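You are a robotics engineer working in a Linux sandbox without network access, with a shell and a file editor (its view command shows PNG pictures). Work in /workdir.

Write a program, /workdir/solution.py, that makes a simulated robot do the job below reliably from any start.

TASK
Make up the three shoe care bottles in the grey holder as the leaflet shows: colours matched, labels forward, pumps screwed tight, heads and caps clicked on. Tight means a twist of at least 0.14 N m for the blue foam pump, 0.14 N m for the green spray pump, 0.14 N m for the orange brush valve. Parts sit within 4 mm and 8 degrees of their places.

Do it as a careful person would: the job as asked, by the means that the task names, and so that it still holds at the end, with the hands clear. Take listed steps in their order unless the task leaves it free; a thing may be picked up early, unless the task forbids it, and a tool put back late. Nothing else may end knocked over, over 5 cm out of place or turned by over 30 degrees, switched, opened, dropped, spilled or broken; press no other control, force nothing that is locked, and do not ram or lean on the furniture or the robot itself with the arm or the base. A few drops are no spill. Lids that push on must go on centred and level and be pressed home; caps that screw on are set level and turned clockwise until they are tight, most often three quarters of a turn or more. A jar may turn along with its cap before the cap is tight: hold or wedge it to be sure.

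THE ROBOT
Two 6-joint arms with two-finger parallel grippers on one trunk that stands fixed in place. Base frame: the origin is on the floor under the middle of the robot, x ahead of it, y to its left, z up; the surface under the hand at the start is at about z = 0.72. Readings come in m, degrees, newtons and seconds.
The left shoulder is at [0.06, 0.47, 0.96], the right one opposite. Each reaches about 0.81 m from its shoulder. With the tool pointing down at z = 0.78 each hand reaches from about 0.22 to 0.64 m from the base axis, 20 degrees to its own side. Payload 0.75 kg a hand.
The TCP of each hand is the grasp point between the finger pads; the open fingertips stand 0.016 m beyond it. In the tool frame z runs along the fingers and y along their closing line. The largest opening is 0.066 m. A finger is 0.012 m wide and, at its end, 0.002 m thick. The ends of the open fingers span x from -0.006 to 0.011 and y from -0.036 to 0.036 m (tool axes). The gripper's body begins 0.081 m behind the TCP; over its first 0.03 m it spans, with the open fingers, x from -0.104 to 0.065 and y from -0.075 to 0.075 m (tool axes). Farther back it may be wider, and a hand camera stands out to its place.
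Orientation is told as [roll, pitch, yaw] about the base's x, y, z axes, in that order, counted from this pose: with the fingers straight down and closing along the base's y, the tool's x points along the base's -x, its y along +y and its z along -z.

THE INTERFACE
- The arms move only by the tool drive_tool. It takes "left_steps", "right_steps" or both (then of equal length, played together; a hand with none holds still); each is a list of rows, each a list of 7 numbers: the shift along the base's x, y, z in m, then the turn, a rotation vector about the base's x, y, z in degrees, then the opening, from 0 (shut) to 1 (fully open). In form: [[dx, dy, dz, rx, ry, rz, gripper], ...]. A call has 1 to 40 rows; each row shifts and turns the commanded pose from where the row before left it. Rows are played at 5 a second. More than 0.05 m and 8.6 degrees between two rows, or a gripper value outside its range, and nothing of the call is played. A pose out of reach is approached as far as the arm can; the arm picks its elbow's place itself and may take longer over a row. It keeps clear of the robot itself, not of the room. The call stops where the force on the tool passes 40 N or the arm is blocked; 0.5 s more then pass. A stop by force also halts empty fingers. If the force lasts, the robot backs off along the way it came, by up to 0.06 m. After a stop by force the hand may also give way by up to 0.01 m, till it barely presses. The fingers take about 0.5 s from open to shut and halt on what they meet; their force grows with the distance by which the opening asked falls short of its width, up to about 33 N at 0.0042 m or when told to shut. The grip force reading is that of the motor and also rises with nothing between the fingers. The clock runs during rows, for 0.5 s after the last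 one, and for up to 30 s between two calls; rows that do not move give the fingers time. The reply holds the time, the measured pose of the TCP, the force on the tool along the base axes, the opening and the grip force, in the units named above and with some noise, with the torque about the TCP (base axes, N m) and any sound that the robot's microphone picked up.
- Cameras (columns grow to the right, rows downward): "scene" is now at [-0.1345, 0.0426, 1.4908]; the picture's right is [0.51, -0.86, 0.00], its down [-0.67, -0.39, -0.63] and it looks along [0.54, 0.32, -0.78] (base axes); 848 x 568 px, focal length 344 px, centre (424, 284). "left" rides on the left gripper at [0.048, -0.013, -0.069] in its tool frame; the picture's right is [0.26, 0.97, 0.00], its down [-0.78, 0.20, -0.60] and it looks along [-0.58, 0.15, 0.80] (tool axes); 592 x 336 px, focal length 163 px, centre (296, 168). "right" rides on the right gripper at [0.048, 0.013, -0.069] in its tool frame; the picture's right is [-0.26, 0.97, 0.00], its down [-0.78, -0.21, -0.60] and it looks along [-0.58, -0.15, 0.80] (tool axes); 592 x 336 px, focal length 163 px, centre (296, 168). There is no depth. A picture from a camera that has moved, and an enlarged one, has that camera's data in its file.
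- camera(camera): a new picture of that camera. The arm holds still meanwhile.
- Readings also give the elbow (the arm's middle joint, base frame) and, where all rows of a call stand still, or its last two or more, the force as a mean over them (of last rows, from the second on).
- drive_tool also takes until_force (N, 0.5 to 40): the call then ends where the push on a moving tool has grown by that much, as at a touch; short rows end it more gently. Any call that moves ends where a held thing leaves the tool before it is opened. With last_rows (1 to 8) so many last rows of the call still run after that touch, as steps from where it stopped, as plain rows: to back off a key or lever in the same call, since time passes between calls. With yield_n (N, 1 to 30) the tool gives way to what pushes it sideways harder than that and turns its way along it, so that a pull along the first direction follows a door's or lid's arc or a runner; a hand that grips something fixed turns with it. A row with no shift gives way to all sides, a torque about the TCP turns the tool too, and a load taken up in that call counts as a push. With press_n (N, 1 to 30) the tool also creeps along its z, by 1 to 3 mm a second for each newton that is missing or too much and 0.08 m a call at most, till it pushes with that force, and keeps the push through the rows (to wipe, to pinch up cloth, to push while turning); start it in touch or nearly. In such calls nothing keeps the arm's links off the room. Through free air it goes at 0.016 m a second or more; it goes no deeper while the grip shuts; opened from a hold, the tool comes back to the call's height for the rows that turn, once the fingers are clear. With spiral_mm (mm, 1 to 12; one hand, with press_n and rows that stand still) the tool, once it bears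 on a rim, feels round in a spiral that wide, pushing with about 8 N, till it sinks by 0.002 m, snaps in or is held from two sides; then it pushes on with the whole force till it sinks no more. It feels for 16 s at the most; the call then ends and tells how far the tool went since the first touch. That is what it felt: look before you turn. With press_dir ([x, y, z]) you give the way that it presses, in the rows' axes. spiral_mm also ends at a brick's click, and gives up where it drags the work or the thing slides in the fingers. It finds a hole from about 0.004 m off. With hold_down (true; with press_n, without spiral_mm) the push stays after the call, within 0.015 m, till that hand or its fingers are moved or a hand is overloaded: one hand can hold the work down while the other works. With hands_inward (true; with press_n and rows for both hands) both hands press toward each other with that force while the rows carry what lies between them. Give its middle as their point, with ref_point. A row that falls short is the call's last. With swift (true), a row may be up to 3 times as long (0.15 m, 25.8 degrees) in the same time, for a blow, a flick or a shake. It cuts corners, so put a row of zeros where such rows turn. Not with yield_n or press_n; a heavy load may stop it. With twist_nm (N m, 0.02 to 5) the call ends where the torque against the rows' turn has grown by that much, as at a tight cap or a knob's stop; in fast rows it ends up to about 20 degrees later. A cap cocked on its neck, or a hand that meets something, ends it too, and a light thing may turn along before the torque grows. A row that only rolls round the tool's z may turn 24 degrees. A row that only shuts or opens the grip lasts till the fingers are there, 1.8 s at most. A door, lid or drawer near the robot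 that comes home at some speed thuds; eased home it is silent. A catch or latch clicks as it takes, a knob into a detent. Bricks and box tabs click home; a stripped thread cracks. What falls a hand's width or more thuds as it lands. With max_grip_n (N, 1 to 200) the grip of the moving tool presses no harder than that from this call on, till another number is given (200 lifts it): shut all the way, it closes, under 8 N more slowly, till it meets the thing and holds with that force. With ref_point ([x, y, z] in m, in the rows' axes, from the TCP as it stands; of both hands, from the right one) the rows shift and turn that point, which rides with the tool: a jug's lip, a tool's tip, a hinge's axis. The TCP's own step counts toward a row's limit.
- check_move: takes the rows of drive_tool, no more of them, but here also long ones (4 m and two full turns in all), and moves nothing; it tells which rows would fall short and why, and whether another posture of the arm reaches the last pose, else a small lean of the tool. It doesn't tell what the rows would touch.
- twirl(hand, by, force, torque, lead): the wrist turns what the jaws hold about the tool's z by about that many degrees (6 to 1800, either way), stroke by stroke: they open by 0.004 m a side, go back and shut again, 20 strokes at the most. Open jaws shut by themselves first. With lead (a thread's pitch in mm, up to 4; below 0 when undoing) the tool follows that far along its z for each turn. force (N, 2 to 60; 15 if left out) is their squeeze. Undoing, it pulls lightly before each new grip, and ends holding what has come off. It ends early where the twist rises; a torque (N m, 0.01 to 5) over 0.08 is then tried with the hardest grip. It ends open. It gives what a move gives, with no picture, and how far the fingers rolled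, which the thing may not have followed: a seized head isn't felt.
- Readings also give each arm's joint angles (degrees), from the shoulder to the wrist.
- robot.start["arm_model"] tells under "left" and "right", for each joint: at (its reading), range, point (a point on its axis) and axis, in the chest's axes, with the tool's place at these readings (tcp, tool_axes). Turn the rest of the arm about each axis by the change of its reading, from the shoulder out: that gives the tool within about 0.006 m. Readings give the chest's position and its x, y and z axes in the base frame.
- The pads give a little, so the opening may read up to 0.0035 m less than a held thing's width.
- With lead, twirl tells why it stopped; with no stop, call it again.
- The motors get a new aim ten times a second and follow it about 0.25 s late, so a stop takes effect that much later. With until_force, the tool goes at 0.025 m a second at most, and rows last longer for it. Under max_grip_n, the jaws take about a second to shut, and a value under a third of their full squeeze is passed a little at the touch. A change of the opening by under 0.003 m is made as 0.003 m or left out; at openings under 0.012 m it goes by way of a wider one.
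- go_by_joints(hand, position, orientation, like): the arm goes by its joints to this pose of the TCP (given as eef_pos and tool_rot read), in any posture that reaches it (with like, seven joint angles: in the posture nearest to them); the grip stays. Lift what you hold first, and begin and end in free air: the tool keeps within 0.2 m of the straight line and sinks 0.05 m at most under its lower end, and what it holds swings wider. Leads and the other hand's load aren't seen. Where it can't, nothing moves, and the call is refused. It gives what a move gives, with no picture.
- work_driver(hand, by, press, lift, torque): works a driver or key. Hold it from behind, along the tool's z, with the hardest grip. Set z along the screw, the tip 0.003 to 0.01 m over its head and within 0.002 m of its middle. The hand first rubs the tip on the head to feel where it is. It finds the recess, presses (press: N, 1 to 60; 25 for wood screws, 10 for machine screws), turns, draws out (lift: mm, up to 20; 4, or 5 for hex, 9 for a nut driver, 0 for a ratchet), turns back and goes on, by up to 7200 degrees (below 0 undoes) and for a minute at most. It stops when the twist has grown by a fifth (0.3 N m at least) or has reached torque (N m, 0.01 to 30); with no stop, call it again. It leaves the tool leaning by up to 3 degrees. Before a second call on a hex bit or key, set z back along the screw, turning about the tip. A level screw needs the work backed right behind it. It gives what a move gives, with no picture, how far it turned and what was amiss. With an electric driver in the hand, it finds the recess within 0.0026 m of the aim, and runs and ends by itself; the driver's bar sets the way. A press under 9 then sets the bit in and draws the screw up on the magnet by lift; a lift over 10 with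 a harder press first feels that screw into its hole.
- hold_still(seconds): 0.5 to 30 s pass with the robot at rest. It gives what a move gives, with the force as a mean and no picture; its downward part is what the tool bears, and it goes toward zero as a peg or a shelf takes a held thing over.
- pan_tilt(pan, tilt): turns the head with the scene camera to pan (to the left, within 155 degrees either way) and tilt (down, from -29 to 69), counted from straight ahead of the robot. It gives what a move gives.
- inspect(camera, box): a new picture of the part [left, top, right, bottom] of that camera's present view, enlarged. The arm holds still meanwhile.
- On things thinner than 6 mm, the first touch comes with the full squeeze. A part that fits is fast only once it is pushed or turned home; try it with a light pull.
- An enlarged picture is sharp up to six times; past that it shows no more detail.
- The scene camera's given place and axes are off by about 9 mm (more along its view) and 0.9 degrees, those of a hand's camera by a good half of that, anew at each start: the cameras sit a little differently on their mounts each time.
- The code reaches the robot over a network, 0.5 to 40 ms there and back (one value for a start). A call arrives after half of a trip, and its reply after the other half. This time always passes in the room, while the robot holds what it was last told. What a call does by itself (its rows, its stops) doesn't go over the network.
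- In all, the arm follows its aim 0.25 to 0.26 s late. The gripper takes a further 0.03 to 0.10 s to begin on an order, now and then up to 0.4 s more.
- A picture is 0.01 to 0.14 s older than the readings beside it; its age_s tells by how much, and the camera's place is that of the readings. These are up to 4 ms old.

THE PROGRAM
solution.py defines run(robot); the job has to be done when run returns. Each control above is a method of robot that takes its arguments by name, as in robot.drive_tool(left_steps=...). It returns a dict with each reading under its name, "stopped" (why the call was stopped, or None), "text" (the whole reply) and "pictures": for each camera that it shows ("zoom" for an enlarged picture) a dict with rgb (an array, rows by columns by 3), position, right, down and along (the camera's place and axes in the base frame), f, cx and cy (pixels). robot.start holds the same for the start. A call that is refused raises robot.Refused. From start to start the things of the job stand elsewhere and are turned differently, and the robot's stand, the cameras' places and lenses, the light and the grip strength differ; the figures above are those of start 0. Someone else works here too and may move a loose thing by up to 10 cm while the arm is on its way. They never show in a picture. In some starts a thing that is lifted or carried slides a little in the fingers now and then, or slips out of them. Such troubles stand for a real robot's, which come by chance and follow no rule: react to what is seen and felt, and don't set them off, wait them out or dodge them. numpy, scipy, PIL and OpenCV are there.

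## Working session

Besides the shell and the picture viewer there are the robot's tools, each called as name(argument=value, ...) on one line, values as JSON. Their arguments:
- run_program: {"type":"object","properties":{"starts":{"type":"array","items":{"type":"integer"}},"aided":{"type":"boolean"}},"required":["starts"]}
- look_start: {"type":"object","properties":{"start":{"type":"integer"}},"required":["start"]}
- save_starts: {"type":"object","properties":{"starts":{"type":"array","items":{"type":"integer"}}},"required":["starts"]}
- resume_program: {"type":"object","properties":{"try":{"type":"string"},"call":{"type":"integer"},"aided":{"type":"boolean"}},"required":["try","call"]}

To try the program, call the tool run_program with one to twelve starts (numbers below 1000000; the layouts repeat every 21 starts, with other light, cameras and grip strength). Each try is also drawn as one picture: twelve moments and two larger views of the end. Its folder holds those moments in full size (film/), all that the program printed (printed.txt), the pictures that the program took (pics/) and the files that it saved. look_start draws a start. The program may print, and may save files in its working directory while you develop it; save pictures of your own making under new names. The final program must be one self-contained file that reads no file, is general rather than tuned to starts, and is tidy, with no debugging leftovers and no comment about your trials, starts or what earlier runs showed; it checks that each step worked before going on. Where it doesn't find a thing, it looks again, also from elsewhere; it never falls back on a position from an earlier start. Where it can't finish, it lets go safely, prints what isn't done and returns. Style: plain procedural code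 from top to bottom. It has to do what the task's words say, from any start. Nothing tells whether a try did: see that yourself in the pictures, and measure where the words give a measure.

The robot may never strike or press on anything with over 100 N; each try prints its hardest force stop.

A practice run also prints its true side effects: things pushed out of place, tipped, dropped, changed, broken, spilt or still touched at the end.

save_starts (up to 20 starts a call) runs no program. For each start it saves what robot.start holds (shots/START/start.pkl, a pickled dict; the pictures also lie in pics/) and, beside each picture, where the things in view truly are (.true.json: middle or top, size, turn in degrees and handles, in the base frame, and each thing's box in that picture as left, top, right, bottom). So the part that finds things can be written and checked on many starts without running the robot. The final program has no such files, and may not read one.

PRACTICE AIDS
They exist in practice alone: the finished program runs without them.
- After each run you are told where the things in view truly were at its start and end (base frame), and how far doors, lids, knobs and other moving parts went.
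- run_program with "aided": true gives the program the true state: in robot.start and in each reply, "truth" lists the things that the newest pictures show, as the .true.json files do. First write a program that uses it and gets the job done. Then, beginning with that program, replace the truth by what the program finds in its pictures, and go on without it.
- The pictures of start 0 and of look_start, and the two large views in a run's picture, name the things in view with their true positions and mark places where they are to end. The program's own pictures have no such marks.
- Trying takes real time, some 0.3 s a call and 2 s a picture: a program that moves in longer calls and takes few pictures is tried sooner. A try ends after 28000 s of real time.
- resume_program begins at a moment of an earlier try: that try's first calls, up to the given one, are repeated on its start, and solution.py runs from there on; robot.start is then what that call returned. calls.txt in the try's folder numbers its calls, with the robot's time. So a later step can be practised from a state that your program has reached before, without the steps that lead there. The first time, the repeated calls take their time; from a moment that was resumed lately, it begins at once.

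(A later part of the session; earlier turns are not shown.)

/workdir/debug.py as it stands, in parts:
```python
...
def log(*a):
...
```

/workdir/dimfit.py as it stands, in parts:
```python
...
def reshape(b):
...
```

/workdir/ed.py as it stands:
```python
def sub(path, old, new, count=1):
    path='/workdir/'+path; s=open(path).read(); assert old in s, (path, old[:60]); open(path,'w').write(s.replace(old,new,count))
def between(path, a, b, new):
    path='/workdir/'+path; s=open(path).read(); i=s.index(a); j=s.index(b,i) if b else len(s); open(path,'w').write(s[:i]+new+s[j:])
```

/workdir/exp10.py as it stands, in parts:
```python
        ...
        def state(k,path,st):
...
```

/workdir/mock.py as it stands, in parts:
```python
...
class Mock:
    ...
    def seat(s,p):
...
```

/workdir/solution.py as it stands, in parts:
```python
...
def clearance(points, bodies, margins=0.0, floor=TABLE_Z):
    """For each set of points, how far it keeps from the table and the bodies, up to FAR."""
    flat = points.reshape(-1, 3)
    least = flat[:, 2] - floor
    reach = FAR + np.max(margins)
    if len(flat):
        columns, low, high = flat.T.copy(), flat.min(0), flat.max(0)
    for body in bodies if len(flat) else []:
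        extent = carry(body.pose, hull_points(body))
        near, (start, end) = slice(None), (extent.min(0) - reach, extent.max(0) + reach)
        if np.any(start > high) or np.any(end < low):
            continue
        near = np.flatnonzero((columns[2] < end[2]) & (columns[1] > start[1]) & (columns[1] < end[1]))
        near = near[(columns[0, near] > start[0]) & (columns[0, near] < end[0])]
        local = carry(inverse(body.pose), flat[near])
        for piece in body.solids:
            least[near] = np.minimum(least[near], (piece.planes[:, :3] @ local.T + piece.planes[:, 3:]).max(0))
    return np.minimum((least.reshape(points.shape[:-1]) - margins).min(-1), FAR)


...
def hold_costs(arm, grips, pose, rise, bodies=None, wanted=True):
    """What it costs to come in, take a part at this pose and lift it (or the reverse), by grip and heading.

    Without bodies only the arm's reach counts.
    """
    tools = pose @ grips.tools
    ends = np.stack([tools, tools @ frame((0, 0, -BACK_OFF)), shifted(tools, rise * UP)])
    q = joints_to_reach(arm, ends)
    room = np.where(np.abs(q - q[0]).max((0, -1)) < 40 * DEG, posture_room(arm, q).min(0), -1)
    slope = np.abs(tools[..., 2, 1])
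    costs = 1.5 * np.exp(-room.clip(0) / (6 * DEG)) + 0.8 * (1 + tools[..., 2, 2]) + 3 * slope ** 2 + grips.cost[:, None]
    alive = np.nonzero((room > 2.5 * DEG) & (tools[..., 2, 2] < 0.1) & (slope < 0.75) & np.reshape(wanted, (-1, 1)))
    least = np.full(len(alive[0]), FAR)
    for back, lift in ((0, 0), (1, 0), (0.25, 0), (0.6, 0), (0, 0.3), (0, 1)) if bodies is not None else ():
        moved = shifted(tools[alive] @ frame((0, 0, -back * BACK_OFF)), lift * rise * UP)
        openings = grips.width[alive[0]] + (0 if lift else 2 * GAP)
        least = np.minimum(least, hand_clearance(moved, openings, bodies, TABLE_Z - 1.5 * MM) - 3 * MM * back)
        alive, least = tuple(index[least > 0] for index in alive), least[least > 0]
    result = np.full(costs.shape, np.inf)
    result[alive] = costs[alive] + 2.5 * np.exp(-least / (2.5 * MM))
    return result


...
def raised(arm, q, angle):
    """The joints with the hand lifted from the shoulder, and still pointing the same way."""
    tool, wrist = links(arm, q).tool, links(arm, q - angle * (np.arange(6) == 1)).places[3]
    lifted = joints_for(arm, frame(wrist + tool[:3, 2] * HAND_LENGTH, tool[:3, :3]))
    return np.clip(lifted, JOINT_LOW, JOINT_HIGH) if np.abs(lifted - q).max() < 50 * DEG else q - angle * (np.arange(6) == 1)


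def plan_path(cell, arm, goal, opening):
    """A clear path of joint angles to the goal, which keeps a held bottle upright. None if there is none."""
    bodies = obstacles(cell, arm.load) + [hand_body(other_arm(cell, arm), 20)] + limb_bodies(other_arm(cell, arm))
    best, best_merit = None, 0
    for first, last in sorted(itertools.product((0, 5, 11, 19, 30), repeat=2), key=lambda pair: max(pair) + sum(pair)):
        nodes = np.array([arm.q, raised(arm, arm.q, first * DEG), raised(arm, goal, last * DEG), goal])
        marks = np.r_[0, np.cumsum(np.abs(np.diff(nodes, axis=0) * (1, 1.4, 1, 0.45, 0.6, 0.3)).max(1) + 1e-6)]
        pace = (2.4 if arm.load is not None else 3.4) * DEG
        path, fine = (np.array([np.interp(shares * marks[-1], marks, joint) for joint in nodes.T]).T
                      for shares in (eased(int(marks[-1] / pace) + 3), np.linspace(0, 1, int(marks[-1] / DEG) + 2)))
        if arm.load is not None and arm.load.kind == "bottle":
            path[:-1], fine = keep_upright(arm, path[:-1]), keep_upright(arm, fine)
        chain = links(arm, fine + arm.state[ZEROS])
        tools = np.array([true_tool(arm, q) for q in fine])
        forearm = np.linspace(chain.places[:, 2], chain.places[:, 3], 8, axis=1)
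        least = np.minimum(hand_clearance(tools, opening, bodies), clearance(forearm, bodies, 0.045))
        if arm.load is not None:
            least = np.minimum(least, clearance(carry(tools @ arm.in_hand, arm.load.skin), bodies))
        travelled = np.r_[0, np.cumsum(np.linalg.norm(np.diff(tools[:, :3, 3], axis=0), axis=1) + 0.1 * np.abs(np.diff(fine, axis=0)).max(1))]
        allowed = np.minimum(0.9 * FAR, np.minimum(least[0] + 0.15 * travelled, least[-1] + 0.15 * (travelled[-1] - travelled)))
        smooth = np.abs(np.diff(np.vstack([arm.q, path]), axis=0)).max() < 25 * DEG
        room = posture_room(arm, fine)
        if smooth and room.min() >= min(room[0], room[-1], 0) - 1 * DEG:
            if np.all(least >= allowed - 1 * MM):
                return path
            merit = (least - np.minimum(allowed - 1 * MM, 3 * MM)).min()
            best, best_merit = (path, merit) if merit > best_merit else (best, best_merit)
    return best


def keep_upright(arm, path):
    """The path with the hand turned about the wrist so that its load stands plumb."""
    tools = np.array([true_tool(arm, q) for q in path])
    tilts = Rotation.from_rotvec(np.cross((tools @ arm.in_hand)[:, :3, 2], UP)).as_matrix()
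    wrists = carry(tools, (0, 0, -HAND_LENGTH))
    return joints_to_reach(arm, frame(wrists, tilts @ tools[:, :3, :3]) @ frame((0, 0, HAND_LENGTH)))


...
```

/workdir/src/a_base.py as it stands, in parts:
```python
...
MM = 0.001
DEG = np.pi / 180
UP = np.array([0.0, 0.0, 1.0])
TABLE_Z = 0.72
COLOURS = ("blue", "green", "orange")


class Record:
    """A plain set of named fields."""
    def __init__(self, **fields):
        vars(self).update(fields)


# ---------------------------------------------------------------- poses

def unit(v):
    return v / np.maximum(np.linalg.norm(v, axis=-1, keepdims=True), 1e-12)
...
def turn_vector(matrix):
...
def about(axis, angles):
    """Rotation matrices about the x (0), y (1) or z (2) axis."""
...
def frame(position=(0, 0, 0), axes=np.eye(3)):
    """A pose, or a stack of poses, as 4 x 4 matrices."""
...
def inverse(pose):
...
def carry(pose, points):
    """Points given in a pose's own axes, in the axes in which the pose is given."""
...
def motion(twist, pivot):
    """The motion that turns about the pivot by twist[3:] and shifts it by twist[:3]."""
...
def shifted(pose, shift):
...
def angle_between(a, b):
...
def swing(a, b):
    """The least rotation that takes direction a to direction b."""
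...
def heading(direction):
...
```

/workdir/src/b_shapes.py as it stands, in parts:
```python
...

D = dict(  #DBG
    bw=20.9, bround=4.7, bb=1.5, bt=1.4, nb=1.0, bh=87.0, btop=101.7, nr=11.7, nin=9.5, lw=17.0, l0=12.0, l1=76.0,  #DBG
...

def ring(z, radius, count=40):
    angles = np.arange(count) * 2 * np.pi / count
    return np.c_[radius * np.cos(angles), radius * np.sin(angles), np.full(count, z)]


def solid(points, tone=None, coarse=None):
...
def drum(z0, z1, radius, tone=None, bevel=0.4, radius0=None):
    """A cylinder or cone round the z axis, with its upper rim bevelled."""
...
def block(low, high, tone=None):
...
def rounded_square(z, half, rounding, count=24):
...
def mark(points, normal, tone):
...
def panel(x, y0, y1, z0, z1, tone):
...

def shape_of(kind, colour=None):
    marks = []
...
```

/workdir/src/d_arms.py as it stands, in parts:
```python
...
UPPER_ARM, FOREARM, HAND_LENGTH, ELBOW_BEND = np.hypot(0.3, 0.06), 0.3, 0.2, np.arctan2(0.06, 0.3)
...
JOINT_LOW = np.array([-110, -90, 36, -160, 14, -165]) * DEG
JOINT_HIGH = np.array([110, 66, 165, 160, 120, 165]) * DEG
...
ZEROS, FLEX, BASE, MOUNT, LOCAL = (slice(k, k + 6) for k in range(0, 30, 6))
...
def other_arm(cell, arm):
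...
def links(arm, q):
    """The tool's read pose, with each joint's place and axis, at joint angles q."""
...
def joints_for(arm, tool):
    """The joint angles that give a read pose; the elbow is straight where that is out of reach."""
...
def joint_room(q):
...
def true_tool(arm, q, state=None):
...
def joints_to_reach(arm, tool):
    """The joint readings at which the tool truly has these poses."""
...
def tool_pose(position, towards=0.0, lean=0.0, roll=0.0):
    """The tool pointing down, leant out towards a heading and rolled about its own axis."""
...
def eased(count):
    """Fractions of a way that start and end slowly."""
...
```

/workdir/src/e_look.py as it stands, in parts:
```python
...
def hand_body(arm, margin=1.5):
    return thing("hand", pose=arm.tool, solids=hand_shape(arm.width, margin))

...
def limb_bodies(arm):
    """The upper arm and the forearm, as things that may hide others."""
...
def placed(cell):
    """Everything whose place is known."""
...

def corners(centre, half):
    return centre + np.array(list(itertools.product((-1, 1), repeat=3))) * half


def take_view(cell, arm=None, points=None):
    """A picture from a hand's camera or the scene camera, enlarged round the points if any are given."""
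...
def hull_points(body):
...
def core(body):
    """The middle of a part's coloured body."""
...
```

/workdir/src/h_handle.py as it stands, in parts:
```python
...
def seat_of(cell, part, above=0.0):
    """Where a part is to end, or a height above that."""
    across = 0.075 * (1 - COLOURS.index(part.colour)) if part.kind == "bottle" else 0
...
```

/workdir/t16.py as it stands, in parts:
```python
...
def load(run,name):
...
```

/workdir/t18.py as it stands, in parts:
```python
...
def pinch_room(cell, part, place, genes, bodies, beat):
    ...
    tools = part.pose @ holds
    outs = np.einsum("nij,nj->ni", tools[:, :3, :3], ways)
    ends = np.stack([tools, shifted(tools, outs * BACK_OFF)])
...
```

View /workdir/v/a.png

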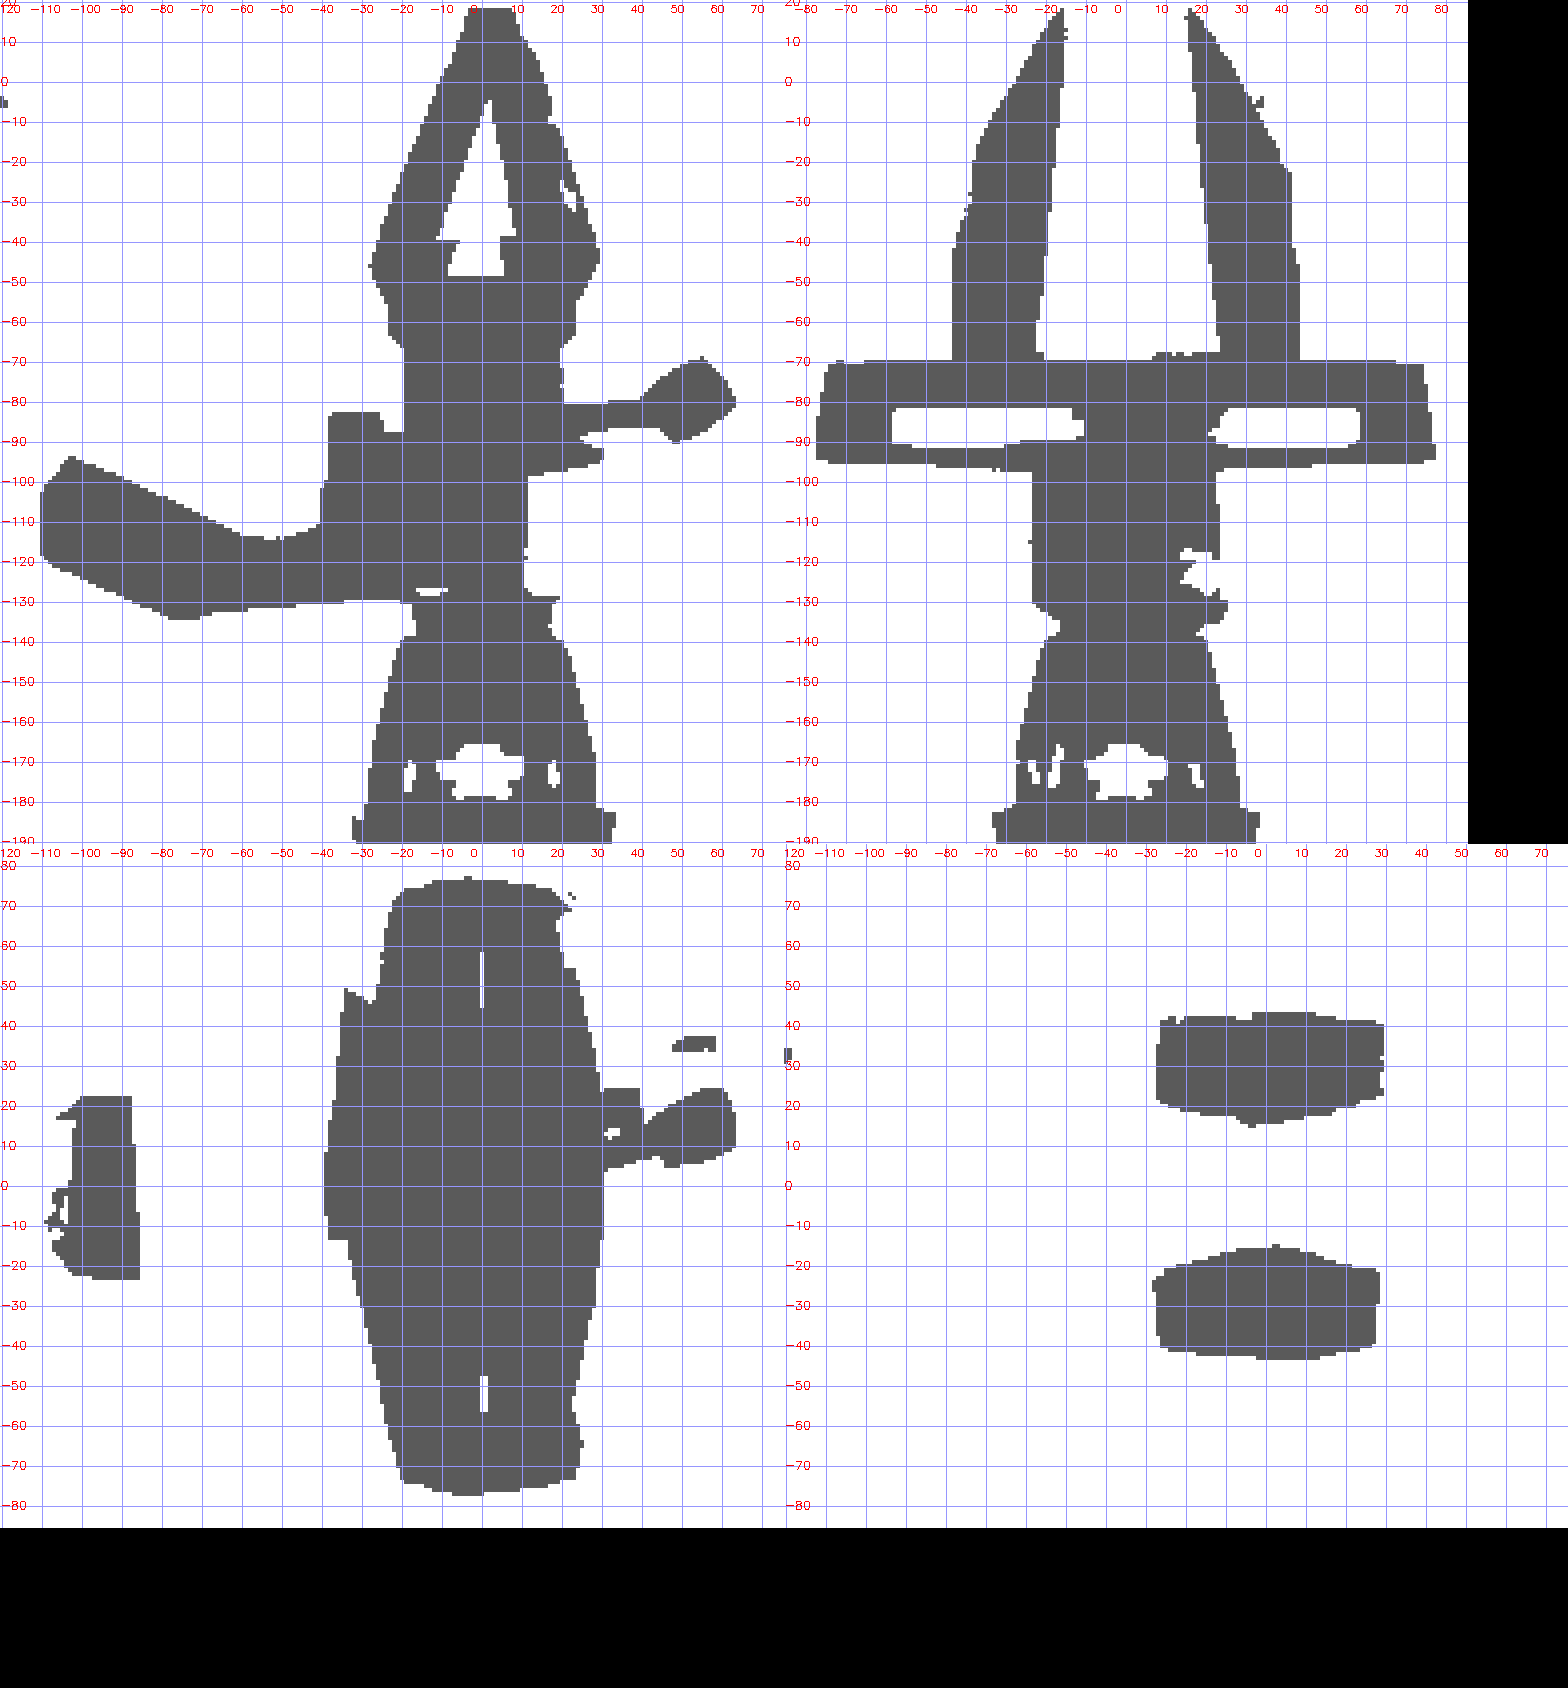

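```bash
cd /workdir; cp -r src src_v1
python3 - <<'E'
from ed import *
s=open('src/b_shapes.py').read()
a=s.index('D = dict(  #DBG'); b=s.index('def ring(')
s=s[:a].rstrip('\n')+'\n\n'+s[b:]
s=s[:s.index('def shape_of(')]+'''def square_mark(x, y, half_x, half_y, z, tone):
    return mark([(x + a * half_x, y + b * half_y, z) for a, b in ((1, 1), (1, -1), (-1, -1), (-1, 1))], UP, tone)


def shape_of(kind, colour=None):
    """The solids and marks of a thing. A pump's origin is in the mouth of its collar, the others' at their foot."""
    if kind == "bottle":
        rings = [rounded_square(z, half, 4.7) for z, half in ((0, 19.4), (1.5, 20.9), (85.6, 20.9), (87, 19.5))]
        coarse = [rounded_square(z, 21, 4, 8) for z in (0, 87)]
        return ([solid(np.vstack(rings), colour, np.vstack(coarse)), drum(87, 101.7, 11.7, colour, 1.0)],
                [mark(ring(101.7, 9.5), UP, "dark")])
    if kind == "pump":
        valve = np.vstack([ring(2, 6.4), ring(-14.3, 6.4), ring(-20.2, 3.0)])
        return [drum(0, 18.1, 17.6, colour, 0.8), drum(16, 26, 14, colour, 0.8), drum(24, 39.8, 3, "white"),
                solid(valve, "white", valve[::4]), drum(-64, -18, 2.2, "white")], []
    if kind == "head":
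        bristles = [drum(12.5, 22, 9)] if colour == "orange" else []
        return [drum(0, 12.5 if bristles else 17.9, 10.3, colour, 1.5)] + bristles, [mark(ring(0, 3.4), -UP, "dark")]
    if kind == "cap":
        return [drum(0, 40, 17.2, colour, 1.5)], [mark(ring(0, 14.8), -UP, "dark")]
    if kind == "holder":
        labels = [panel(-35.8, y - 31.3, y + 31.3, 10, 30.8, name) for name, y in zip(COLOURS, (75, 0, -75))]
        pockets = [square_mark(0, y, 21.65, 21.65, 37.5, "dark") for y in (75, 0, -75)]
        return [block((-35.8, -114.8, 0), (36, 114.8, 39), "dark"), block((-12, -135, 0), (12, 135, 7))], labels + pockets
    holes = [mark(ring(74, 7.3) + (x, 0, 0), UP, "dark") for x in (-68, 0, 68)]
    return ([block((-100, -22, 0), (100, 22, 74.8)), block((-100, -30, 0), (100, 30, 3))],
            holes + [square_mark(0, 0, 100, 22, 74.8, "light")])


def thing(kind, colour=None, pose=None, solids=None):
    solids, marks = shape_of(kind, colour) if solids is None else (solids, [])
    return Record(kind=kind, colour=colour, name=f"{colour} {kind}" if colour else kind,
                  solids=solids, marks=marks, pose=pose, fitted=False)


def corners(centre, half):
    return centre + np.array(list(itertools.product((-1, 1), repeat=3))) * half


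def swollen(points, margin, tone=None):
    points = np.vstack([corners(point, margin) for point in np.asarray(points, float)])
    return solid(points[ConvexHull(points).vertices], tone)


def finger_shape(width, margin=0.0):
    """Both fingers in the tool's axes: the tapered ends, which can be fitted, and the rest."""
    sections = [(16.5, -1.75, 8.2, 1.5), (-19.5, -14.7, 15, 18.1), (-33, -20.5, 21, 24.5), (-45, -26, 28, 27), (-70, -20, 20, 27)]
    solids = []
    for side in (-1, 1):
        points = [(x, side * (width / MM / 2 + y), z) for z, low, high, outer in sections
                  for x in (low, high) for y in (0.1 * (16 - z), outer)]
        solids += [swollen(points[:8], margin, None if margin else "dark"), swollen(points[4:], margin)]
    return solids


def hand_shape(side, width, margin=0.0):
    """The fingers, their rail, the motor, the two cameras and the wrist, in the tool's axes."""
    rail = np.vstack([corners((0, 0, -83), (20, 76, 13)), corners((0, 0, -93), (30, 35, 4))])
    motor = np.vstack([corners((-13, 0, -113), (26, 23, 18)), corners((-32, 0, -90), (7, 15, 8))])
    far_camera = [(x, y, z) for x, z in ((-103, -94), (-111, -117), (-74, -134), (-39, -130), (-39, -112)) for y in (-22, 22)]
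    near_camera = np.vstack([corners((53.5, -14.5 * side, -79.5), half) for half in ((11, 9, 4), (5, 10, 11))]
                            + [corners((22, -10 * side, -83), (2, 5, 4))])
    wrist = np.vstack([ring(z, radius, 8) for z, radius in ((-131, 25), (-180, 39), (-235, 39))])
    return finger_shape(width, margin) + [swollen(points, margin) for points in (rail, motor, far_camera, near_camera, wrist)]
'''
open('src/b_shapes.py','w').write(s)
sub('src/e_look.py','''def corners(centre, half):
    return centre + np.array(list(itertools.product((-1, 1), repeat=3))) * half


''','')
sub('src/e_look.py','hand_shape(arm.width, margin)','hand_shape(arm.side, arm.width, margin)')
E
cat > src/f_plan.py <<'E'


# ---------------------------------------------------------------- clearance

PAD = np.array([3.2, 0, 12]) * MM
FAR = 20 * MM
GAP = 3.5 * MM
BACK_OFF = 0.065

# What else stands at the bench, in the holder's axes (mm): cloth, tray, tin, tub, the dryer with its
# handle and plug, and the things along the walls.
BENCH = [((54, -104, 0), (300, 152, 3.5)), ((-160, 276, 0), (34, 474, 23)), ((152, -250, 0), (232, -170, 27)),
         ((105, 190, 0), (280, 315, 64)), ((55, -800, 10), (420, -303, 330)), ((85, -800, 320), (420, -290, 600)),
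         ((22, -334, 57), (55, -321, 71)), ((22, -334, 189), (55, -321, 203)), ((108, -303, 0), (160, -282, 45)),
         ((55, 345, 0), (240, 490, 45)), ((260, -290, 0), (500, 520, 240)), ((-200, 490, 0), (500, 800, 110))]
BENCH_DRUMS = [(102, -180, (0, 26, 38)), (22, -327.3, (57, 203, 6.5))]


def bench(holder):
    bodies = [thing("bench", pose=holder.pose, solids=[block(low, high)]) for low, high in BENCH]
    return bodies + [thing("bench", pose=holder.pose @ frame((x * MM, y * MM, 0)), solids=[drum(*size)])
                     for x, y, size in BENCH_DRUMS]


def skin(solids, spacing):
    """Points spread over the faces of some solids, and twice as closely along their edges."""
    points = []
    for piece in solids:
        hull = ConvexHull(piece.points)
        for triangle, normal, others in zip(piece.points[hull.simplices], hull.equations[:, :3], hull.neighbors):
            count = int(4 * np.linalg.norm(np.ptp(triangle, axis=0)) / spacing) + 1
            shares = np.array([(i, j, count - i - j) for i in range(count + 1) for j in range(count + 1 - i)])
            on_edge = np.any((shares == 0) & (hull.equations[others, :3] @ normal < 0.9), axis=1)
            points.append(np.c_[shares / count @ triangle, np.where(np.any(shares == count, axis=1), 0, 2 - on_edge)])
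    points = np.vstack(points)
    points = points[np.argsort(points[:, 3], kind="stable")]
    cells = np.round(points[:, :3] / spacing * np.where(points[:, 3:] < 2, 2, 1))
    return points[np.unique(np.c_[cells, points[:, 3] < 2], axis=0, return_index=True)[1], :3]


def hand_skin(side):
    """Points on a shut hand, how each moves as it opens, and the margin that each is to keep."""
    end, knuckle, *rest = hand_shape(side, 0)[2:]
    finger = np.vstack([end.points, skin([end], 7 * MM), skin([knuckle], 11 * MM)])
    rest = np.vstack([skin(rest[:3], 15 * MM), skin(rest[3:4], 11 * MM), skin(rest[4:], 25 * MM)])
    points = np.vstack([finger, finger * (1, -1, 1), rest])
    slide = np.outer(np.repeat([0.5, -0.5, 0], [len(finger), len(finger), len(rest)]), (0, 1, 0))
    return Record(points=points, slide=slide, margins=np.interp(points[:, 2], (-0.15, -0.07, 0.016), (4 * MM, 2.5 * MM, 0.3 * MM)))


def obstacles(cell, *but):
    return [body for body in placed(cell) + cell.bench if body not in but]


def clearance(points, bodies, margins=0.0, floor=TABLE_Z):
    """For each set of points, how far it keeps from the table and the bodies, up to FAR."""
    flat = points.reshape(-1, 3)
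    least = flat[:, 2] - floor
    reach = FAR + np.max(margins)
    if len(flat):
        columns = flat.T.copy()
        low, high = columns.min(1), columns.max(1)
    for body in bodies if len(flat) else []:
        extent = carry(body.pose, hull_points(body))
        start, end = extent.min(0) - reach, extent.max(0) + reach
        if np.any(start > high) or np.any(end < low):
            continue
        near = np.flatnonzero((columns[2] < end[2]) & (columns[1] > start[1]) & (columns[1] < end[1]))
        near = near[(columns[0, near] > start[0]) & (columns[0, near] < end[0])]
        local = carry(inverse(body.pose), flat[near])
        for piece in body.solids:
            least[near] = np.minimum(least[near], (piece.planes[:, :3] @ local.T + piece.planes[:, 3:]).max(0))
    return np.minimum((least.reshape(points.shape[:-1]) - margins).min(-1), FAR)


def hand_clearance(arm, tools, openings, bodies, floor=TABLE_Z, caution=1.0):
    openings, hand = np.broadcast_to(openings, len(tools)), arm.skin
    return np.concatenate([clearance(carry(tools[k:k + 100], hand.points + openings[k:k + 100, None, None] * hand.slide),
                                     bodies, caution * hand.margins, floor) for k in range(0, len(tools) or 1, 100)])


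def snag(part, shifts, bodies):
    """How far the shifts would drive a part into the bodies, beyond what it touches already."""
    points = carry(part.pose, part.skin)
    depths = np.zeros(len(shifts))
    for body in bodies:
        rooms = clearance(points + np.vstack([np.zeros(3), shifts])[:, None], [body], floor=0)
        depths = np.maximum(depths, min(rooms[0], 0) - rooms[1:])
    return depths


def posture_room(arm, q):
    """How far the joints are from their stops, and the hand's cameras from the forearm (an angle)."""
    chain = links(arm, q)
    cameras = carry(chain.tool, np.array([(-111, 0, -130), (-74, 0, -145), (66, 0, -95)]) * MM) - chain.places[..., 3:4, :]
    return np.minimum(joint_room(q), angle_between(cameras, -chain.axes[..., 3:4, :]).min(-1) - 22 * DEG)


# ---------------------------------------------------------------- choosing grips
# A hold is the tool's pose in a part's own axes. A part that cannot go straight to its seat is
# put down at a free spot on the table and taken afresh from there.

SEAT_HEIGHT = dict(bottle=5.7 * MM, pump=89 * MM, head=28.3 * MM, cap=18.3 * MM)
PARENT = dict(pump="bottle", head="pump", cap="pump")
RISE = dict(bottle=0.05, pump=0.09, head=0.03, cap=0.045)
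RELAY_COST = 2.5

# Where the pads may take a part: height on its axis and width (mm), cost, and whether it can be fitted so.
GRIP_PLACES = dict(bottle=[(56, 42, 0, True), (72, 42, 0.6, True)],
                   pump=[(9.5, 35.2, 0, True), (-10, 12.8, 1.5, False), (-32, 4.4, 3, False)],
                   head=[(9, 20.6, 0, True)], cap=[(26, 34.4, 0, True)])

# Where it may be pinched in a tight place: range of heights and width (mm), the angle by which the
# closing line is turned towards the axis, how much more or less that may be, and the room (mm) forfeited.
PINCH_PLACES = dict(bottle=[(92, 98, 23.4, 0, 3, 0)], head=[(5, 15, 20.6, 0, 25, 0)], cap=[(14, 36, 34.4, 0, 25, 0)],
                    pump=[(3, 15, 35.2, 0, 15, 0), (-12, -5, 12.8, 0, 15, 0.5), (-58, -25, 4.4, 0, 15, 1),
                          (13, 13, 26, 90, 10, 1.2), (31, 37, 6, 0, 15, 1.5)])


def part_named(cell, kind, colour):
    return next(part for part in cell.parts if (part.kind, part.colour) == (kind, colour))


def parent_of(cell, part):
    return part_named(cell, PARENT[part.kind], part.colour) if part.kind in PARENT else cell.holder


def seat_of(cell, part, above=0.0):
    """Where a part is to end, or a height above that."""
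    parent = parent_of(cell, part)
    base = parent.pose if parent.fitted or parent is cell.holder else seat_of(cell, parent)
    across = 0.075 * (1 - COLOURS.index(part.colour)) if part.kind == "bottle" else 0
    return base @ frame((0, across, SEAT_HEIGHT[part.kind] + above))


def fixtures(cell):
    return [body for body in obstacles(cell) if body.fitted or not body.colour]


def stacks_to_come(cell, part):
    """Stand-ins for what will be in the holder by the time that this part is fitted."""
    kinds = KINDS[:KINDS.index(part.kind) + 1]
    return [Record(pose=seat_of(cell, other), solids=other.solids) for other in cell.parts
            if other.kind in kinds and other is not part and not other.fitted]


def grips_of(part, arm):
    """The usual holds on a part, by grip and by the headings round it that are alike."""
    faces, turns = (range(0, 360, 90), [0]) if part.kind == "bottle" else ([0], range(0, 360, 15))
    rows = [(height * MM, width * MM, cost + 0.8 * (lean < 0), fits, lean * DEG, face * DEG)
            for height, width, cost, fits in GRIP_PLACES[part.kind] for lean in range(-140, 141, 10) for face in faces]
    height, width, cost, fits, lean, face = map(np.array, zip(*rows))
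    holds = tool_pose(np.outer(height, UP)[:, None], face[:, None] + np.array(turns) * DEG, lean[:, None]) @ frame(-PAD)
    keep = hand_clearance(arm, holds[:, 0], width + 2 * GAP, [thing(part.kind, part.colour, frame())], -1) > 1.5 * MM
    return Record(holds=holds[keep], width=width[keep], cost=cost[keep], fits=fits[keep])


def gripped(part, in_hand):
    """A part's pose in the hand, once the closing fingers have centred it and turned it square."""
    axis, height = in_hand[:3, 2], carry(inverse(in_hand), PAD)[2]
    lengthwise = abs(axis[1]) > 0.7
    centre = carry(in_hand, UP * (13 * MM if lengthwise else height))
    square = swing(axis, axis * ((0, 1, 0) if lengthwise else (1, 0, 1)))
    if part.kind == "bottle" and height < 87 * MM:
        face = square @ in_hand[:3, np.abs(in_hand[1, :2]).argmin()]
        square = swing(face, face * (1, 0, 1)) @ square
    return motion(np.r_[0, -centre[1], 0, turn_vector(square)], centre) @ in_hand


def hold_costs(arm, grips, pose, rise, bodies=None, wanted=True):
    """What it costs to come in, take a part at this pose and lift it (or the reverse), by grip and heading.

    Without bodies only the arm's reach counts.
    """
    tools = pose @ grips.holds
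    q = joints_to_reach(arm, np.stack([tools, tools @ frame((0, 0, -BACK_OFF)), shifted(tools, rise * UP)]))
    room = np.where(np.abs(q - q[0]).max((0, -1)) < 40 * DEG, posture_room(arm, q).min(0), -1)
    slope = np.abs(tools[..., 2, 1])
    costs = 1.5 * np.exp(-room.clip(0) / (6 * DEG)) + 0.8 * (1 + tools[..., 2, 2]) + 3 * slope ** 2 + grips.cost[:, None]
    alive = np.nonzero((room > 2.5 * DEG) & (tools[..., 2, 2] < 0.1) & (slope < 0.75) & np.reshape(wanted, (-1, 1)))
    least = np.full(len(alive[0]), FAR)
    for back, lift in ((0, 0), (1, 0), (0.25, 0), (0.6, 0), (0, 0.3), (0, 1)) if bodies is not None else ():
        moved = shifted(tools[alive] @ frame((0, 0, -back * BACK_OFF)), lift * rise * UP)
        openings = grips.width[alive[0]] + (0 if lift else 2 * GAP)
        least = np.minimum(least, hand_clearance(arm, moved, openings, bodies, TABLE_Z - 1.5 * MM) - 3 * MM * back)
        alive, least = tuple(index[least > 0] for index in alive), least[least > 0]
    result = np.full(costs.shape, np.inf)
    result[alive] = costs[alive] + 2.5 * np.exp(-least / (2.5 * MM))
    return result


def lift_for(part, bodies):
    """How far a part has to be lifted to come free; 0 if something is over it."""
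    heights = np.arange(1, 11) * 0.01
    free = (clearance(carry(part.pose, part.skin) + np.outer(heights, UP)[:, None], bodies) > 0) & (heights > 0.035)
    count = free.argmax() + 1 if free.any() else 4
    return heights[count - 1] if snag(part, np.outer(heights[:count], UP), bodies).max() < 3 * MM else 0


def pick_costs(cell, part, bodies):
    """The costs of the usual holds on a part where it lies; holds like those that failed cost more."""
    lift = lift_for(part, bodies)
    costs = np.array([hold_costs(arm, part.grips, part.pose, lift, bodies, lift > 0) for arm in cell.arms])
    return costs + 2.0 * likeness(part.pose @ part.grips.holds, part.failed)


def likeness(tools, others):
    """For each tool pose, roughly how many of the others are like it."""
    return sum(np.exp(-np.sum(((tools - other)[..., :3, :] * (3, 3, 3, 70)) ** 2, axis=(-1, -2))) for other in others)


def best_hold(cell, grips, start, end, pose):
    """The plan with the cheapest arm and grip that serve at both ends, given the hold costs there."""
    total = start.min(2) + end.min(2)
    arm, grip = np.unravel_index(total.argmin(), total.shape)
    return Record(cost=total[arm, grip], arm=cell.arms[arm], hold=grips.holds[grip, start[arm, grip].argmin()],
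                  width=grips.width[grip], way=-UP, lift=None, final=False,
                  pose=pose, tool=pose @ grips.holds[grip, end[arm, grip].argmin()])


def free_spots(cell, part, bodies):
    """Poses on the open table in which a part could be put down, by spot and turn, and a cost for each."""
    spots = carry(cell.holder.pose, np.mgrid[-0.175:0:0.025, -0.46:0.25:0.025, 0:1].reshape(3, -1).T)
    if part.kind == "pump" or part.pose[2, 2] < -0.7:
        axes = about(2, np.arange(0, 360, 30) * DEG) @ about(1, np.pi / 2)
    else:
        axes = about(2, np.arange(0, 360, 15 if part.kind == "bottle" else 360) * DEG)
    centre = part.solids[0].middle
    poses = frame(spots[:, None] + ((centre - hull_points(part)) @ axes[0, 2]).max() * UP - axes @ centre, axes)
    room = clearance(spots[:, None] + np.vstack([ring(0.008, 0.04, 16), ring(0.008, 0.02, 8)]), bodies, floor=0)[:, None]
    tail = carry(poses, np.outer((0.6, 1), UP) * hull_points(part)[:, 2].min())
    clear = (room > -8 * MM) & (clearance(tail, bodies, floor=0) > 12 * MM)
    return poses, np.where(clear, 1 - room / FAR, np.inf)


def plan_relay(cell, part, grips, start, end, bodies, best):
    """A plan, if there is a better one than the best so far, that takes a part to a free spot.

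    start has the costs of the grips where the part lies, end those of its usual grips at its seat.
    """
    poses, costs = free_spots(cell, part, bodies)
    spots = poses[:, 0, :3, 3]
    distances = np.array([np.linalg.norm(spots[:, :2] - arm.shoulder[:2], axis=1) for arm in cell.arms])
    strain = (np.maximum(distances - 0.48, 0) / 0.1) ** 2 + (np.maximum(0.27 - distances, 0) / 0.04) ** 2
    merit = costs.min(1) + 0.5 * np.linalg.norm(spots - core(part), axis=1)
    merit += sum((strain + np.minimum(each.min((1, 2)), 50)[:, None]).min(0) for each in (start, end))
    options = []
    for _ in range(6):
        spot = merit.argmin()
        merit[np.linalg.norm(spots - spots[spot], axis=1) < 0.06] = np.inf
        options += [(poses[spot, k], costs[spot, k]) for k in np.flatnonzero(np.isfinite(costs[spot]))]

    def by_way_of(pose, cost, around):
        down, up = (np.array([hold_costs(arm, these, pose, 0.04, around, np.isfinite(each).any(1))
                              for arm, each in zip(cell.arms, other_end)]) for these, other_end in ((grips, start), (part.grips, end)))
        plan = best_hold(cell, grips, start, down, pose)
        plan.cost += cost + RELAY_COST + min(best_hold(cell, part.grips, up, end, pose).cost, 20)
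        return plan

    bounds = [by_way_of(*option, None).cost for option in options]
    for tried, k in enumerate(np.argsort(bounds)[:24]):
        if bounds[k] + 0.7 < best.cost and (tried < 8 or best.cost > 20):
            best = min(best, by_way_of(*options[k], bodies), key=lambda plan: plan.cost)
    return best


def seat_costs(cell, part, bodies):
    return np.array([hold_costs(arm, part.grips, seat_of(cell, part), RISE[part.kind], bodies, part.grips.fits) for arm in cell.arms])


def plan_move(cell, part, bodies, due, keep_clear):
    """How to take a part by a usual grip, to its seat if it is due and else to a free spot."""
    start, best = pick_costs(cell, part, bodies), Record(cost=np.inf)
    if not np.isfinite(start).any():
        return best
    to_come = stacks_to_come(cell, part)
    end = seat_costs(cell, part, bodies if due else fixtures(cell) + to_come)
    if due:
        best = best_hold(cell, part.grips, start, end, seat_of(cell, part))
        best.final = True
        if best.cost < RELAY_COST + start.min() + end.min() + 1.5 or not np.isfinite(end).any():
            return best
    return plan_relay(cell, part, part.grips, start, end, obstacles(cell, part) + to_come + keep_clear, best)


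def pinches(place, genes):
    """The holds, openings and ways out that rows of numbers from 0 to 1 stand for, and a toll for odd ones."""
    low, high, width, across, most_skew, forfeit = place
    spread = 2 * genes.T - 1
    height, skew, lean = low + genes[:, 0] * (high - low), spread[1] * most_skew, spread[2] * (45 if across else 180)
    pads = PAD + np.c_[2.7 * spread[3], 0 * skew, 2.3 * spread[4]] * MM
    holds = frame(np.outer(height * MM, UP), about(2, spread[5] * 2 * np.pi) @ about(0, (across + skew) * DEG))
    holds = holds @ tool_pose(12.5 * MM * UP * bool(across), np.pi * (spread[9] > 0), lean * DEG) @ frame(-pads)
    ways = unit(np.c_[spread[6], 0.4 * spread[7], -np.ones(len(genes))])
    toll = forfeit + 0.6 * spread[1] ** 2 + 0.25 * (spread[3] ** 2 + spread[4] ** 2) + 0.2 * (spread[6] ** 2 + spread[7] ** 2)
    return holds, (width / np.cos(skew * DEG) + 3 + 12 * genes[:, 8]) * MM, ways, toll * MM


def pinch_merits(arm, part, place, genes, bodies, to_beat):
    """How much room each pinch has on its way in and out, less its tolls."""
    holds, openings, ways, toll = pinches(place, genes)
    tools = part.pose @ holds
    outs = np.einsum("nij,nj->ni", tools[:, :3, :3], ways)
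    q = joints_to_reach(arm, np.stack([tools, shifted(tools, outs * BACK_OFF)]))
    reach = np.where(np.abs(q[1] - q[0]).max(1) < 40 * DEG, posture_room(arm, q).min(0), -1)
    room = np.where((reach > 1.5 * DEG) & (outs[:, 2] > 0.2) & (tools[:, 2, 2] < 0.1), 7 * MM, -1.0)
    toll = toll + 2 * MM * np.exp(-reach.clip(0) / (2 * DEG)) + 1.5 * MM * likeness(tools, part.failed)
    for back in (0, 0.065, 0.015, 0.03, 0.006, 0.046):
        k = np.flatnonzero(room - toll > to_beat)
        moved = shifted(tools[k], outs[k] * back)
        room[k] = np.minimum(room[k], hand_clearance(arm, moved, openings[k], bodies, TABLE_Z - 3 * MM, 0.15) - 0.03 * back)
        if back < 0.04:
            room[k] = np.minimum(room[k], 2 * hand_clearance(arm, moved, openings[k], [part], 0, 0) - 2 * MM)
    k = np.flatnonzero(room - toll > to_beat)
    depths = snag(part, np.vstack([outs[k] * back for back in (0.015, 0.035, 0.065)]), bodies).reshape(3, -1).max(0)
    return room - toll - np.bincount(k, 2 * np.maximum(depths - 0.7 * MM, 0), len(room))


def best_pinch(cell, part, bodies):
    """Breeds pinches, for each arm and each place on a part, and returns the one with the most room."""
    best = Record(merit=-1.0)
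    near = [body for body in bodies if np.linalg.norm(np.clip(core(part), *np.percentile(
        carry(body.pose, hull_points(body)), (0, 100), axis=0)) - core(part)) < 0.3]
    for place, arm in itertools.product(PINCH_PLACES[part.kind], cell.arms):
        if best.merit > (6 - place[5]) * MM:
            continue
        genes = cell.random.uniform(size=(5000, 10))
        merits = pinch_merits(arm, part, place, genes, near, -0.02)
        for scale in 0.24 * 0.86 ** np.arange(18):
            order = np.argsort(-merits)[:25]
            if merits[order[0]] < max(best.merit, -0.004) - 0.08 * scale:
                break
            young = np.repeat(genes[order], 12, axis=0)
            young = np.clip(young + cell.random.normal(size=young.shape) * scale * (1, 1, 0.17, 1, 1, 0.13, 1, 1, 1, 0.3), 0, 1)
            genes = np.vstack([genes[order], young])
            merits = np.r_[merits[order], pinch_merits(arm, part, place, young, near, max(merits[order[-1]], -0.02))]
        if merits.max() > best.merit:
            holds, _, ways, _ = pinches(place, genes[merits.argmax(), None])
            best = Record(merit=merits.max(), arm=arm, hold=holds[0], way=ways[0], width=place[2] * MM)
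    return best


def plan_pinch(cell, part, pinch, keep_clear):
    """How to draw a part out of a tight place by a pinch, and take it to a free spot."""
    holds = frame(axes=about(2, np.arange(0, 360, 15) * DEG)) @ inverse(gripped(part, inverse(pinch.hold)))
    grips = Record(holds=holds[None], width=np.array([pinch.width]), cost=np.zeros(1))
    start = np.array([np.full((1, len(holds)), 0 if arm is pinch.arm else np.inf) for arm in cell.arms])
    to_come = stacks_to_come(cell, part)
    end = seat_costs(cell, part, fixtures(cell) + to_come)
    plan = plan_relay(cell, part, grips, start, end, obstacles(cell, part) + to_come + keep_clear, Record(cost=np.inf))
    plan.hold, plan.way, plan.lift = pinch.hold, pinch.way, (part.pose @ pinch.hold)[:3, :3] @ pinch.way * BACK_OFF
    return plan


def swept_hands(part, plan):
    """The hand at the places where a plan needs room, as bodies."""
    solids = hand_shape(plan.arm.side, plan.width + 2 * GAP, 4)
    tools = [part.pose @ plan.hold @ frame(plan.way * back) for back in (0, 0.03, BACK_OFF)]
    tools += [plan.tool @ frame((0, 0, -back)) for back in (0, 0.03, BACK_OFF)] if getattr(plan, "final", False) else []
    lifted = [Record(pose=shifted(part.pose, height * UP), solids=part.solids) for height in (0.01, 0.025)]
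    return [Record(pose=tool, solids=solids) for tool in tools] + lifted


def plan_for(cell, part, due, waiting=(), keep_clear=()):
    """The next move towards taking a part, as a plan: its own, or that of a loose part in its way. None if there is none."""
    bodies, fixed, keep_clear = obstacles(cell, part), fixtures(cell), list(keep_clear)
    plan = plan_move(cell, part, bodies, due, keep_clear)
    plan.part = part
    if plan.cost < 12:
        return plan

    def clear_for(wish):
        swept = swept_hands(part, wish)
        rooms = {other: clearance(carry(other.pose, other.skin)[None], swept, floor=0)[0]
                 for other in bodies if other not in fixed and other not in waiting}
        for other in sorted(rooms, key=rooms.get) if len(waiting) < 2 else []:
            move = rooms[other] < 2 * MM and plan_for(cell, other, False, [*waiting, part], keep_clear + swept)
            if move:
                return move

    wish = plan_move(cell, part, fixed, due, keep_clear)
    move = wish.cost < min(plan.cost - 2, 20) and clear_for(wish)
    if move or plan.cost < 20:
        return move or plan
    pinch, wish = best_pinch(cell, part, bodies), None
    if pinch.merit < 4 * MM:
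        wish = best_pinch(cell, part, fixed)
        move = wish.merit > pinch.merit + 1 * MM and clear_for(wish)
    log("PINCH", part.name, round(pinch.merit / MM, 1), wish and round(wish.merit / MM, 1))  #DBG
    if not move and pinch.merit > -3 * MM:
        plan = min(plan, plan_pinch(cell, part, pinch, keep_clear), key=lambda each: each.cost)
        plan.part = part
    return move or (plan if np.isfinite(plan.cost) else None)


def hemmed_in(cell, part):
    """Whether a part lies over the holder, or would be hard to take once the holder fills."""
    to_come = stacks_to_come(cell, part)
    room = [clearance(carry(part.pose, part.skin)[None], to_come, margins, 0)[0] + margins for margins in (0.1,)][0]
    if room < 8 * MM or room > 0.11:
        return room < 8 * MM
    now, later = (pick_costs(cell, part, fixtures(cell) + more).min() for more in ([], to_come))
    return later > now + 1.5 or (later > 4 and room < 0.07)


def next_move(cell):
    """The plan for the next move: parts that the bottles would hem in first, then the leaflet's steps in order."""
    loose = [part for part in cell.parts if not part.fitted]
    due = [part for part in loose if part.kind == loose[0].kind]
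    early = [part for part in loose if part not in due and part.troubles < 4 and hemmed_in(cell, part)]
    for part in early + sorted(due, key=lambda part: part.troubles):
        plan = plan_for(cell, part, part in due)
        if plan:
            return plan
    raise Trouble("there is no way to take the " + due[0].name)


# ---------------------------------------------------------------- choosing paths

def raised(arm, q, angle):
    """The joints with the hand lifted from the shoulder, and still pointing the same way."""
    tool, stiff = links(arm, q).tool, q - angle * (np.arange(6) == 1)
    lifted = joints_for(arm, frame(links(arm, stiff).places[3] + tool[:3, 2] * HAND_LENGTH, tool[:3, :3]))
    return np.clip(lifted, JOINT_LOW, JOINT_HIGH) if np.abs(lifted - q).max() < 50 * DEG else stiff


def through(arm, nodes, fine):
    """Joint angles along straight lines through the nodes: close enough to check, or spaced as rows."""
    nodes = np.array(nodes)
    marks = np.r_[0, np.cumsum(np.abs(np.diff(nodes, axis=0) * (1, 1.4, 1, 0.45, 0.6, 0.3)).max(1) + 1e-6)]
    pace = (2.4 if arm.load is not None else 3.4) * DEG
    shares = np.linspace(0, 1, int(marks[-1] / DEG) + 2) if fine else eased(int(marks[-1] / pace) + 3)
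    path = np.array([np.interp(shares * marks[-1], marks, joint) for joint in nodes.T]).T
    if arm.load is not None and arm.load.kind == "bottle" and arm.load.pose[2, 2] > 0.9:
        path[:-1] = keep_upright(arm, path[:-1])
    return path


def keep_upright(arm, path):
    """The path with the hand turned about the wrist so that its load stands plumb."""
    tools = true_tool(arm, path)
    tilts = Rotation.from_rotvec(np.cross((tools @ arm.in_hand)[:, :3, 2], UP)).as_matrix()
    return joints_to_reach(arm, frame(carry(tools, (0, 0, -HAND_LENGTH)), tilts @ tools[:, :3, :3]) @ frame((0, 0, HAND_LENGTH)))


def path_rooms(arm, path, opening, bodies):
    """The clearance of hand, load and forearm at each point of a path, and how far the hand has come there."""
    chain, tools = links(arm, path + arm.state[ZEROS]), true_tool(arm, path)
    forearm = np.linspace(chain.places[:, 2], chain.places[:, 3], 8, axis=1)
    rooms = np.minimum(hand_clearance(arm, tools, opening, bodies), clearance(forearm, bodies, 0.04))
    if arm.load is not None:
        rooms = np.minimum(rooms, clearance(carry(tools @ arm.in_hand, arm.load.skin), bodies))
    steps = np.linalg.norm(np.diff(tools[:, :3, 3], axis=0), axis=1) + 0.1 * np.abs(np.diff(path, axis=0)).max(1)
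    return rooms, np.r_[0, np.cumsum(steps)]


def ways_out(arm, q, opening, bodies):
    """Short lists of nodes that lead from q into the open, the roomiest first."""
    tool, ways = links(arm, q).tool, []
    sideways = about(2, np.arange(8) * np.pi / 4)[:, :, 0]
    for direction in [-tool[:3, 2], UP, *sideways, *unit(sideways + UP)]:
        for length in (0.03, 0.08):
            node = joints_for(arm, shifted(tool, direction * length))
            if np.abs(node - q).max() < 40 * DEG and posture_room(arm, node) > 0:
                rooms, gone = path_rooms(arm, through(arm, [q, node], True), opening, bodies)
                ways.append((rooms[-1] + 3 * min(rooms.min() - rooms[0], 0) + 0.002 * direction[2], node))
    ways.sort(key=lambda way: -way[0])
    return [[node, raised(arm, node, angle * DEG)] for _, node in ways[:3] for angle in (8, 22)]


def plan_path(cell, arm, goal, opening, persist=True):
    """A clear path of joint angles to the goal, which keeps a held bottle upright. None if there is none."""
    other = other_arm(cell, arm)
    bodies = obstacles(cell, arm.load) + [hand_body(other, 20)] + limb_bodies(other)
    angles = (19, 30) if any(part.pose is None for part in cell.parts) else (0, 5, 11, 19, 30)
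    pairs = sorted(itertools.product(angles, repeat=2), key=lambda pair: max(pair) + sum(pair))

    def routes():
        for first, last in pairs:
            yield [raised(arm, arm.q, first * DEG), raised(arm, goal, last * DEG)]
        if persist:
            outs, ins = ([[raised(arm, q, 15 * DEG)]] + ways_out(arm, q, opening, bodies) for q in (arm.q, goal))
            for between in ([], [rest_joints(arm)]):
                yield from (out + between + back[::-1] for out in outs for back in ins)

    best, best_merit = None, -2 * MM
    for route in routes():
        path, fine = (through(arm, [arm.q, *route, goal], each) for each in (False, True))
        posture = posture_room(arm, fine)
        if np.abs(np.diff(np.vstack([arm.q, path]), axis=0)).max() > 25 * DEG or posture.min() < min(posture[0], posture[-1], 0) - DEG:
            continue
        rooms, gone = path_rooms(arm, fine, opening, bodies)
        wanted = np.minimum(0.9 * FAR, np.minimum(rooms[0] + 0.15 * gone, rooms[-1] + 0.15 * (gone[-1] - gone))) - 1 * MM
        if np.all(rooms >= wanted):
            return path
        merit = (rooms - np.minimum(wanted, 3 * MM)).min() + 0.05 * (rooms - wanted).min()
        best, best_merit = (path, merit) if merit > best_merit else (best, best_merit)
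    return best if persist else None


def rest_joints(arm):
    return joints_for(arm, tool_pose((0.28, 0.5 * arm.side, 1.03)))
E
python3 - <<'E'
from ed import *
sub('/workdir/src/a_base.py','COLOURS = ("blue", "green", "orange")\n','COLOURS = ("blue", "green", "orange")\nKINDS = ("bottle", "pump", "head", "cap")\n')
sub('/workdir/src/a_base.py','''        vars(self).update(fields)
''','''        vars(self).update(fields)


class Trouble(Exception):
    """A step did not work."""
''')
sub('/workdir/src/f_plan.py','''    room = [clearance(carry(part.pose, part.skin)[None], to_come, margins, 0)[0] + margins for margins in (0.1,)][0]
''','''    room = clearance(carry(part.pose, part.skin)[None], to_come, 0.1, 0)[0] + 0.1
''')
E
```

```text
Traceback (most recent call last):
  File "<stdin>", line 2, in <module>
  File "/workdir/ed.py", line 2, in sub
    path='/workdir/'+path; s=open(path).read(); assert old in s, (path, old[:60]); open(path,'w').write(s.replace(old,new,count))
                             ~~~~^^^^^^
FileNotFoundError: [Errno 2] No such file or directory: '/workdir//workdir/src/a_base.py'
```

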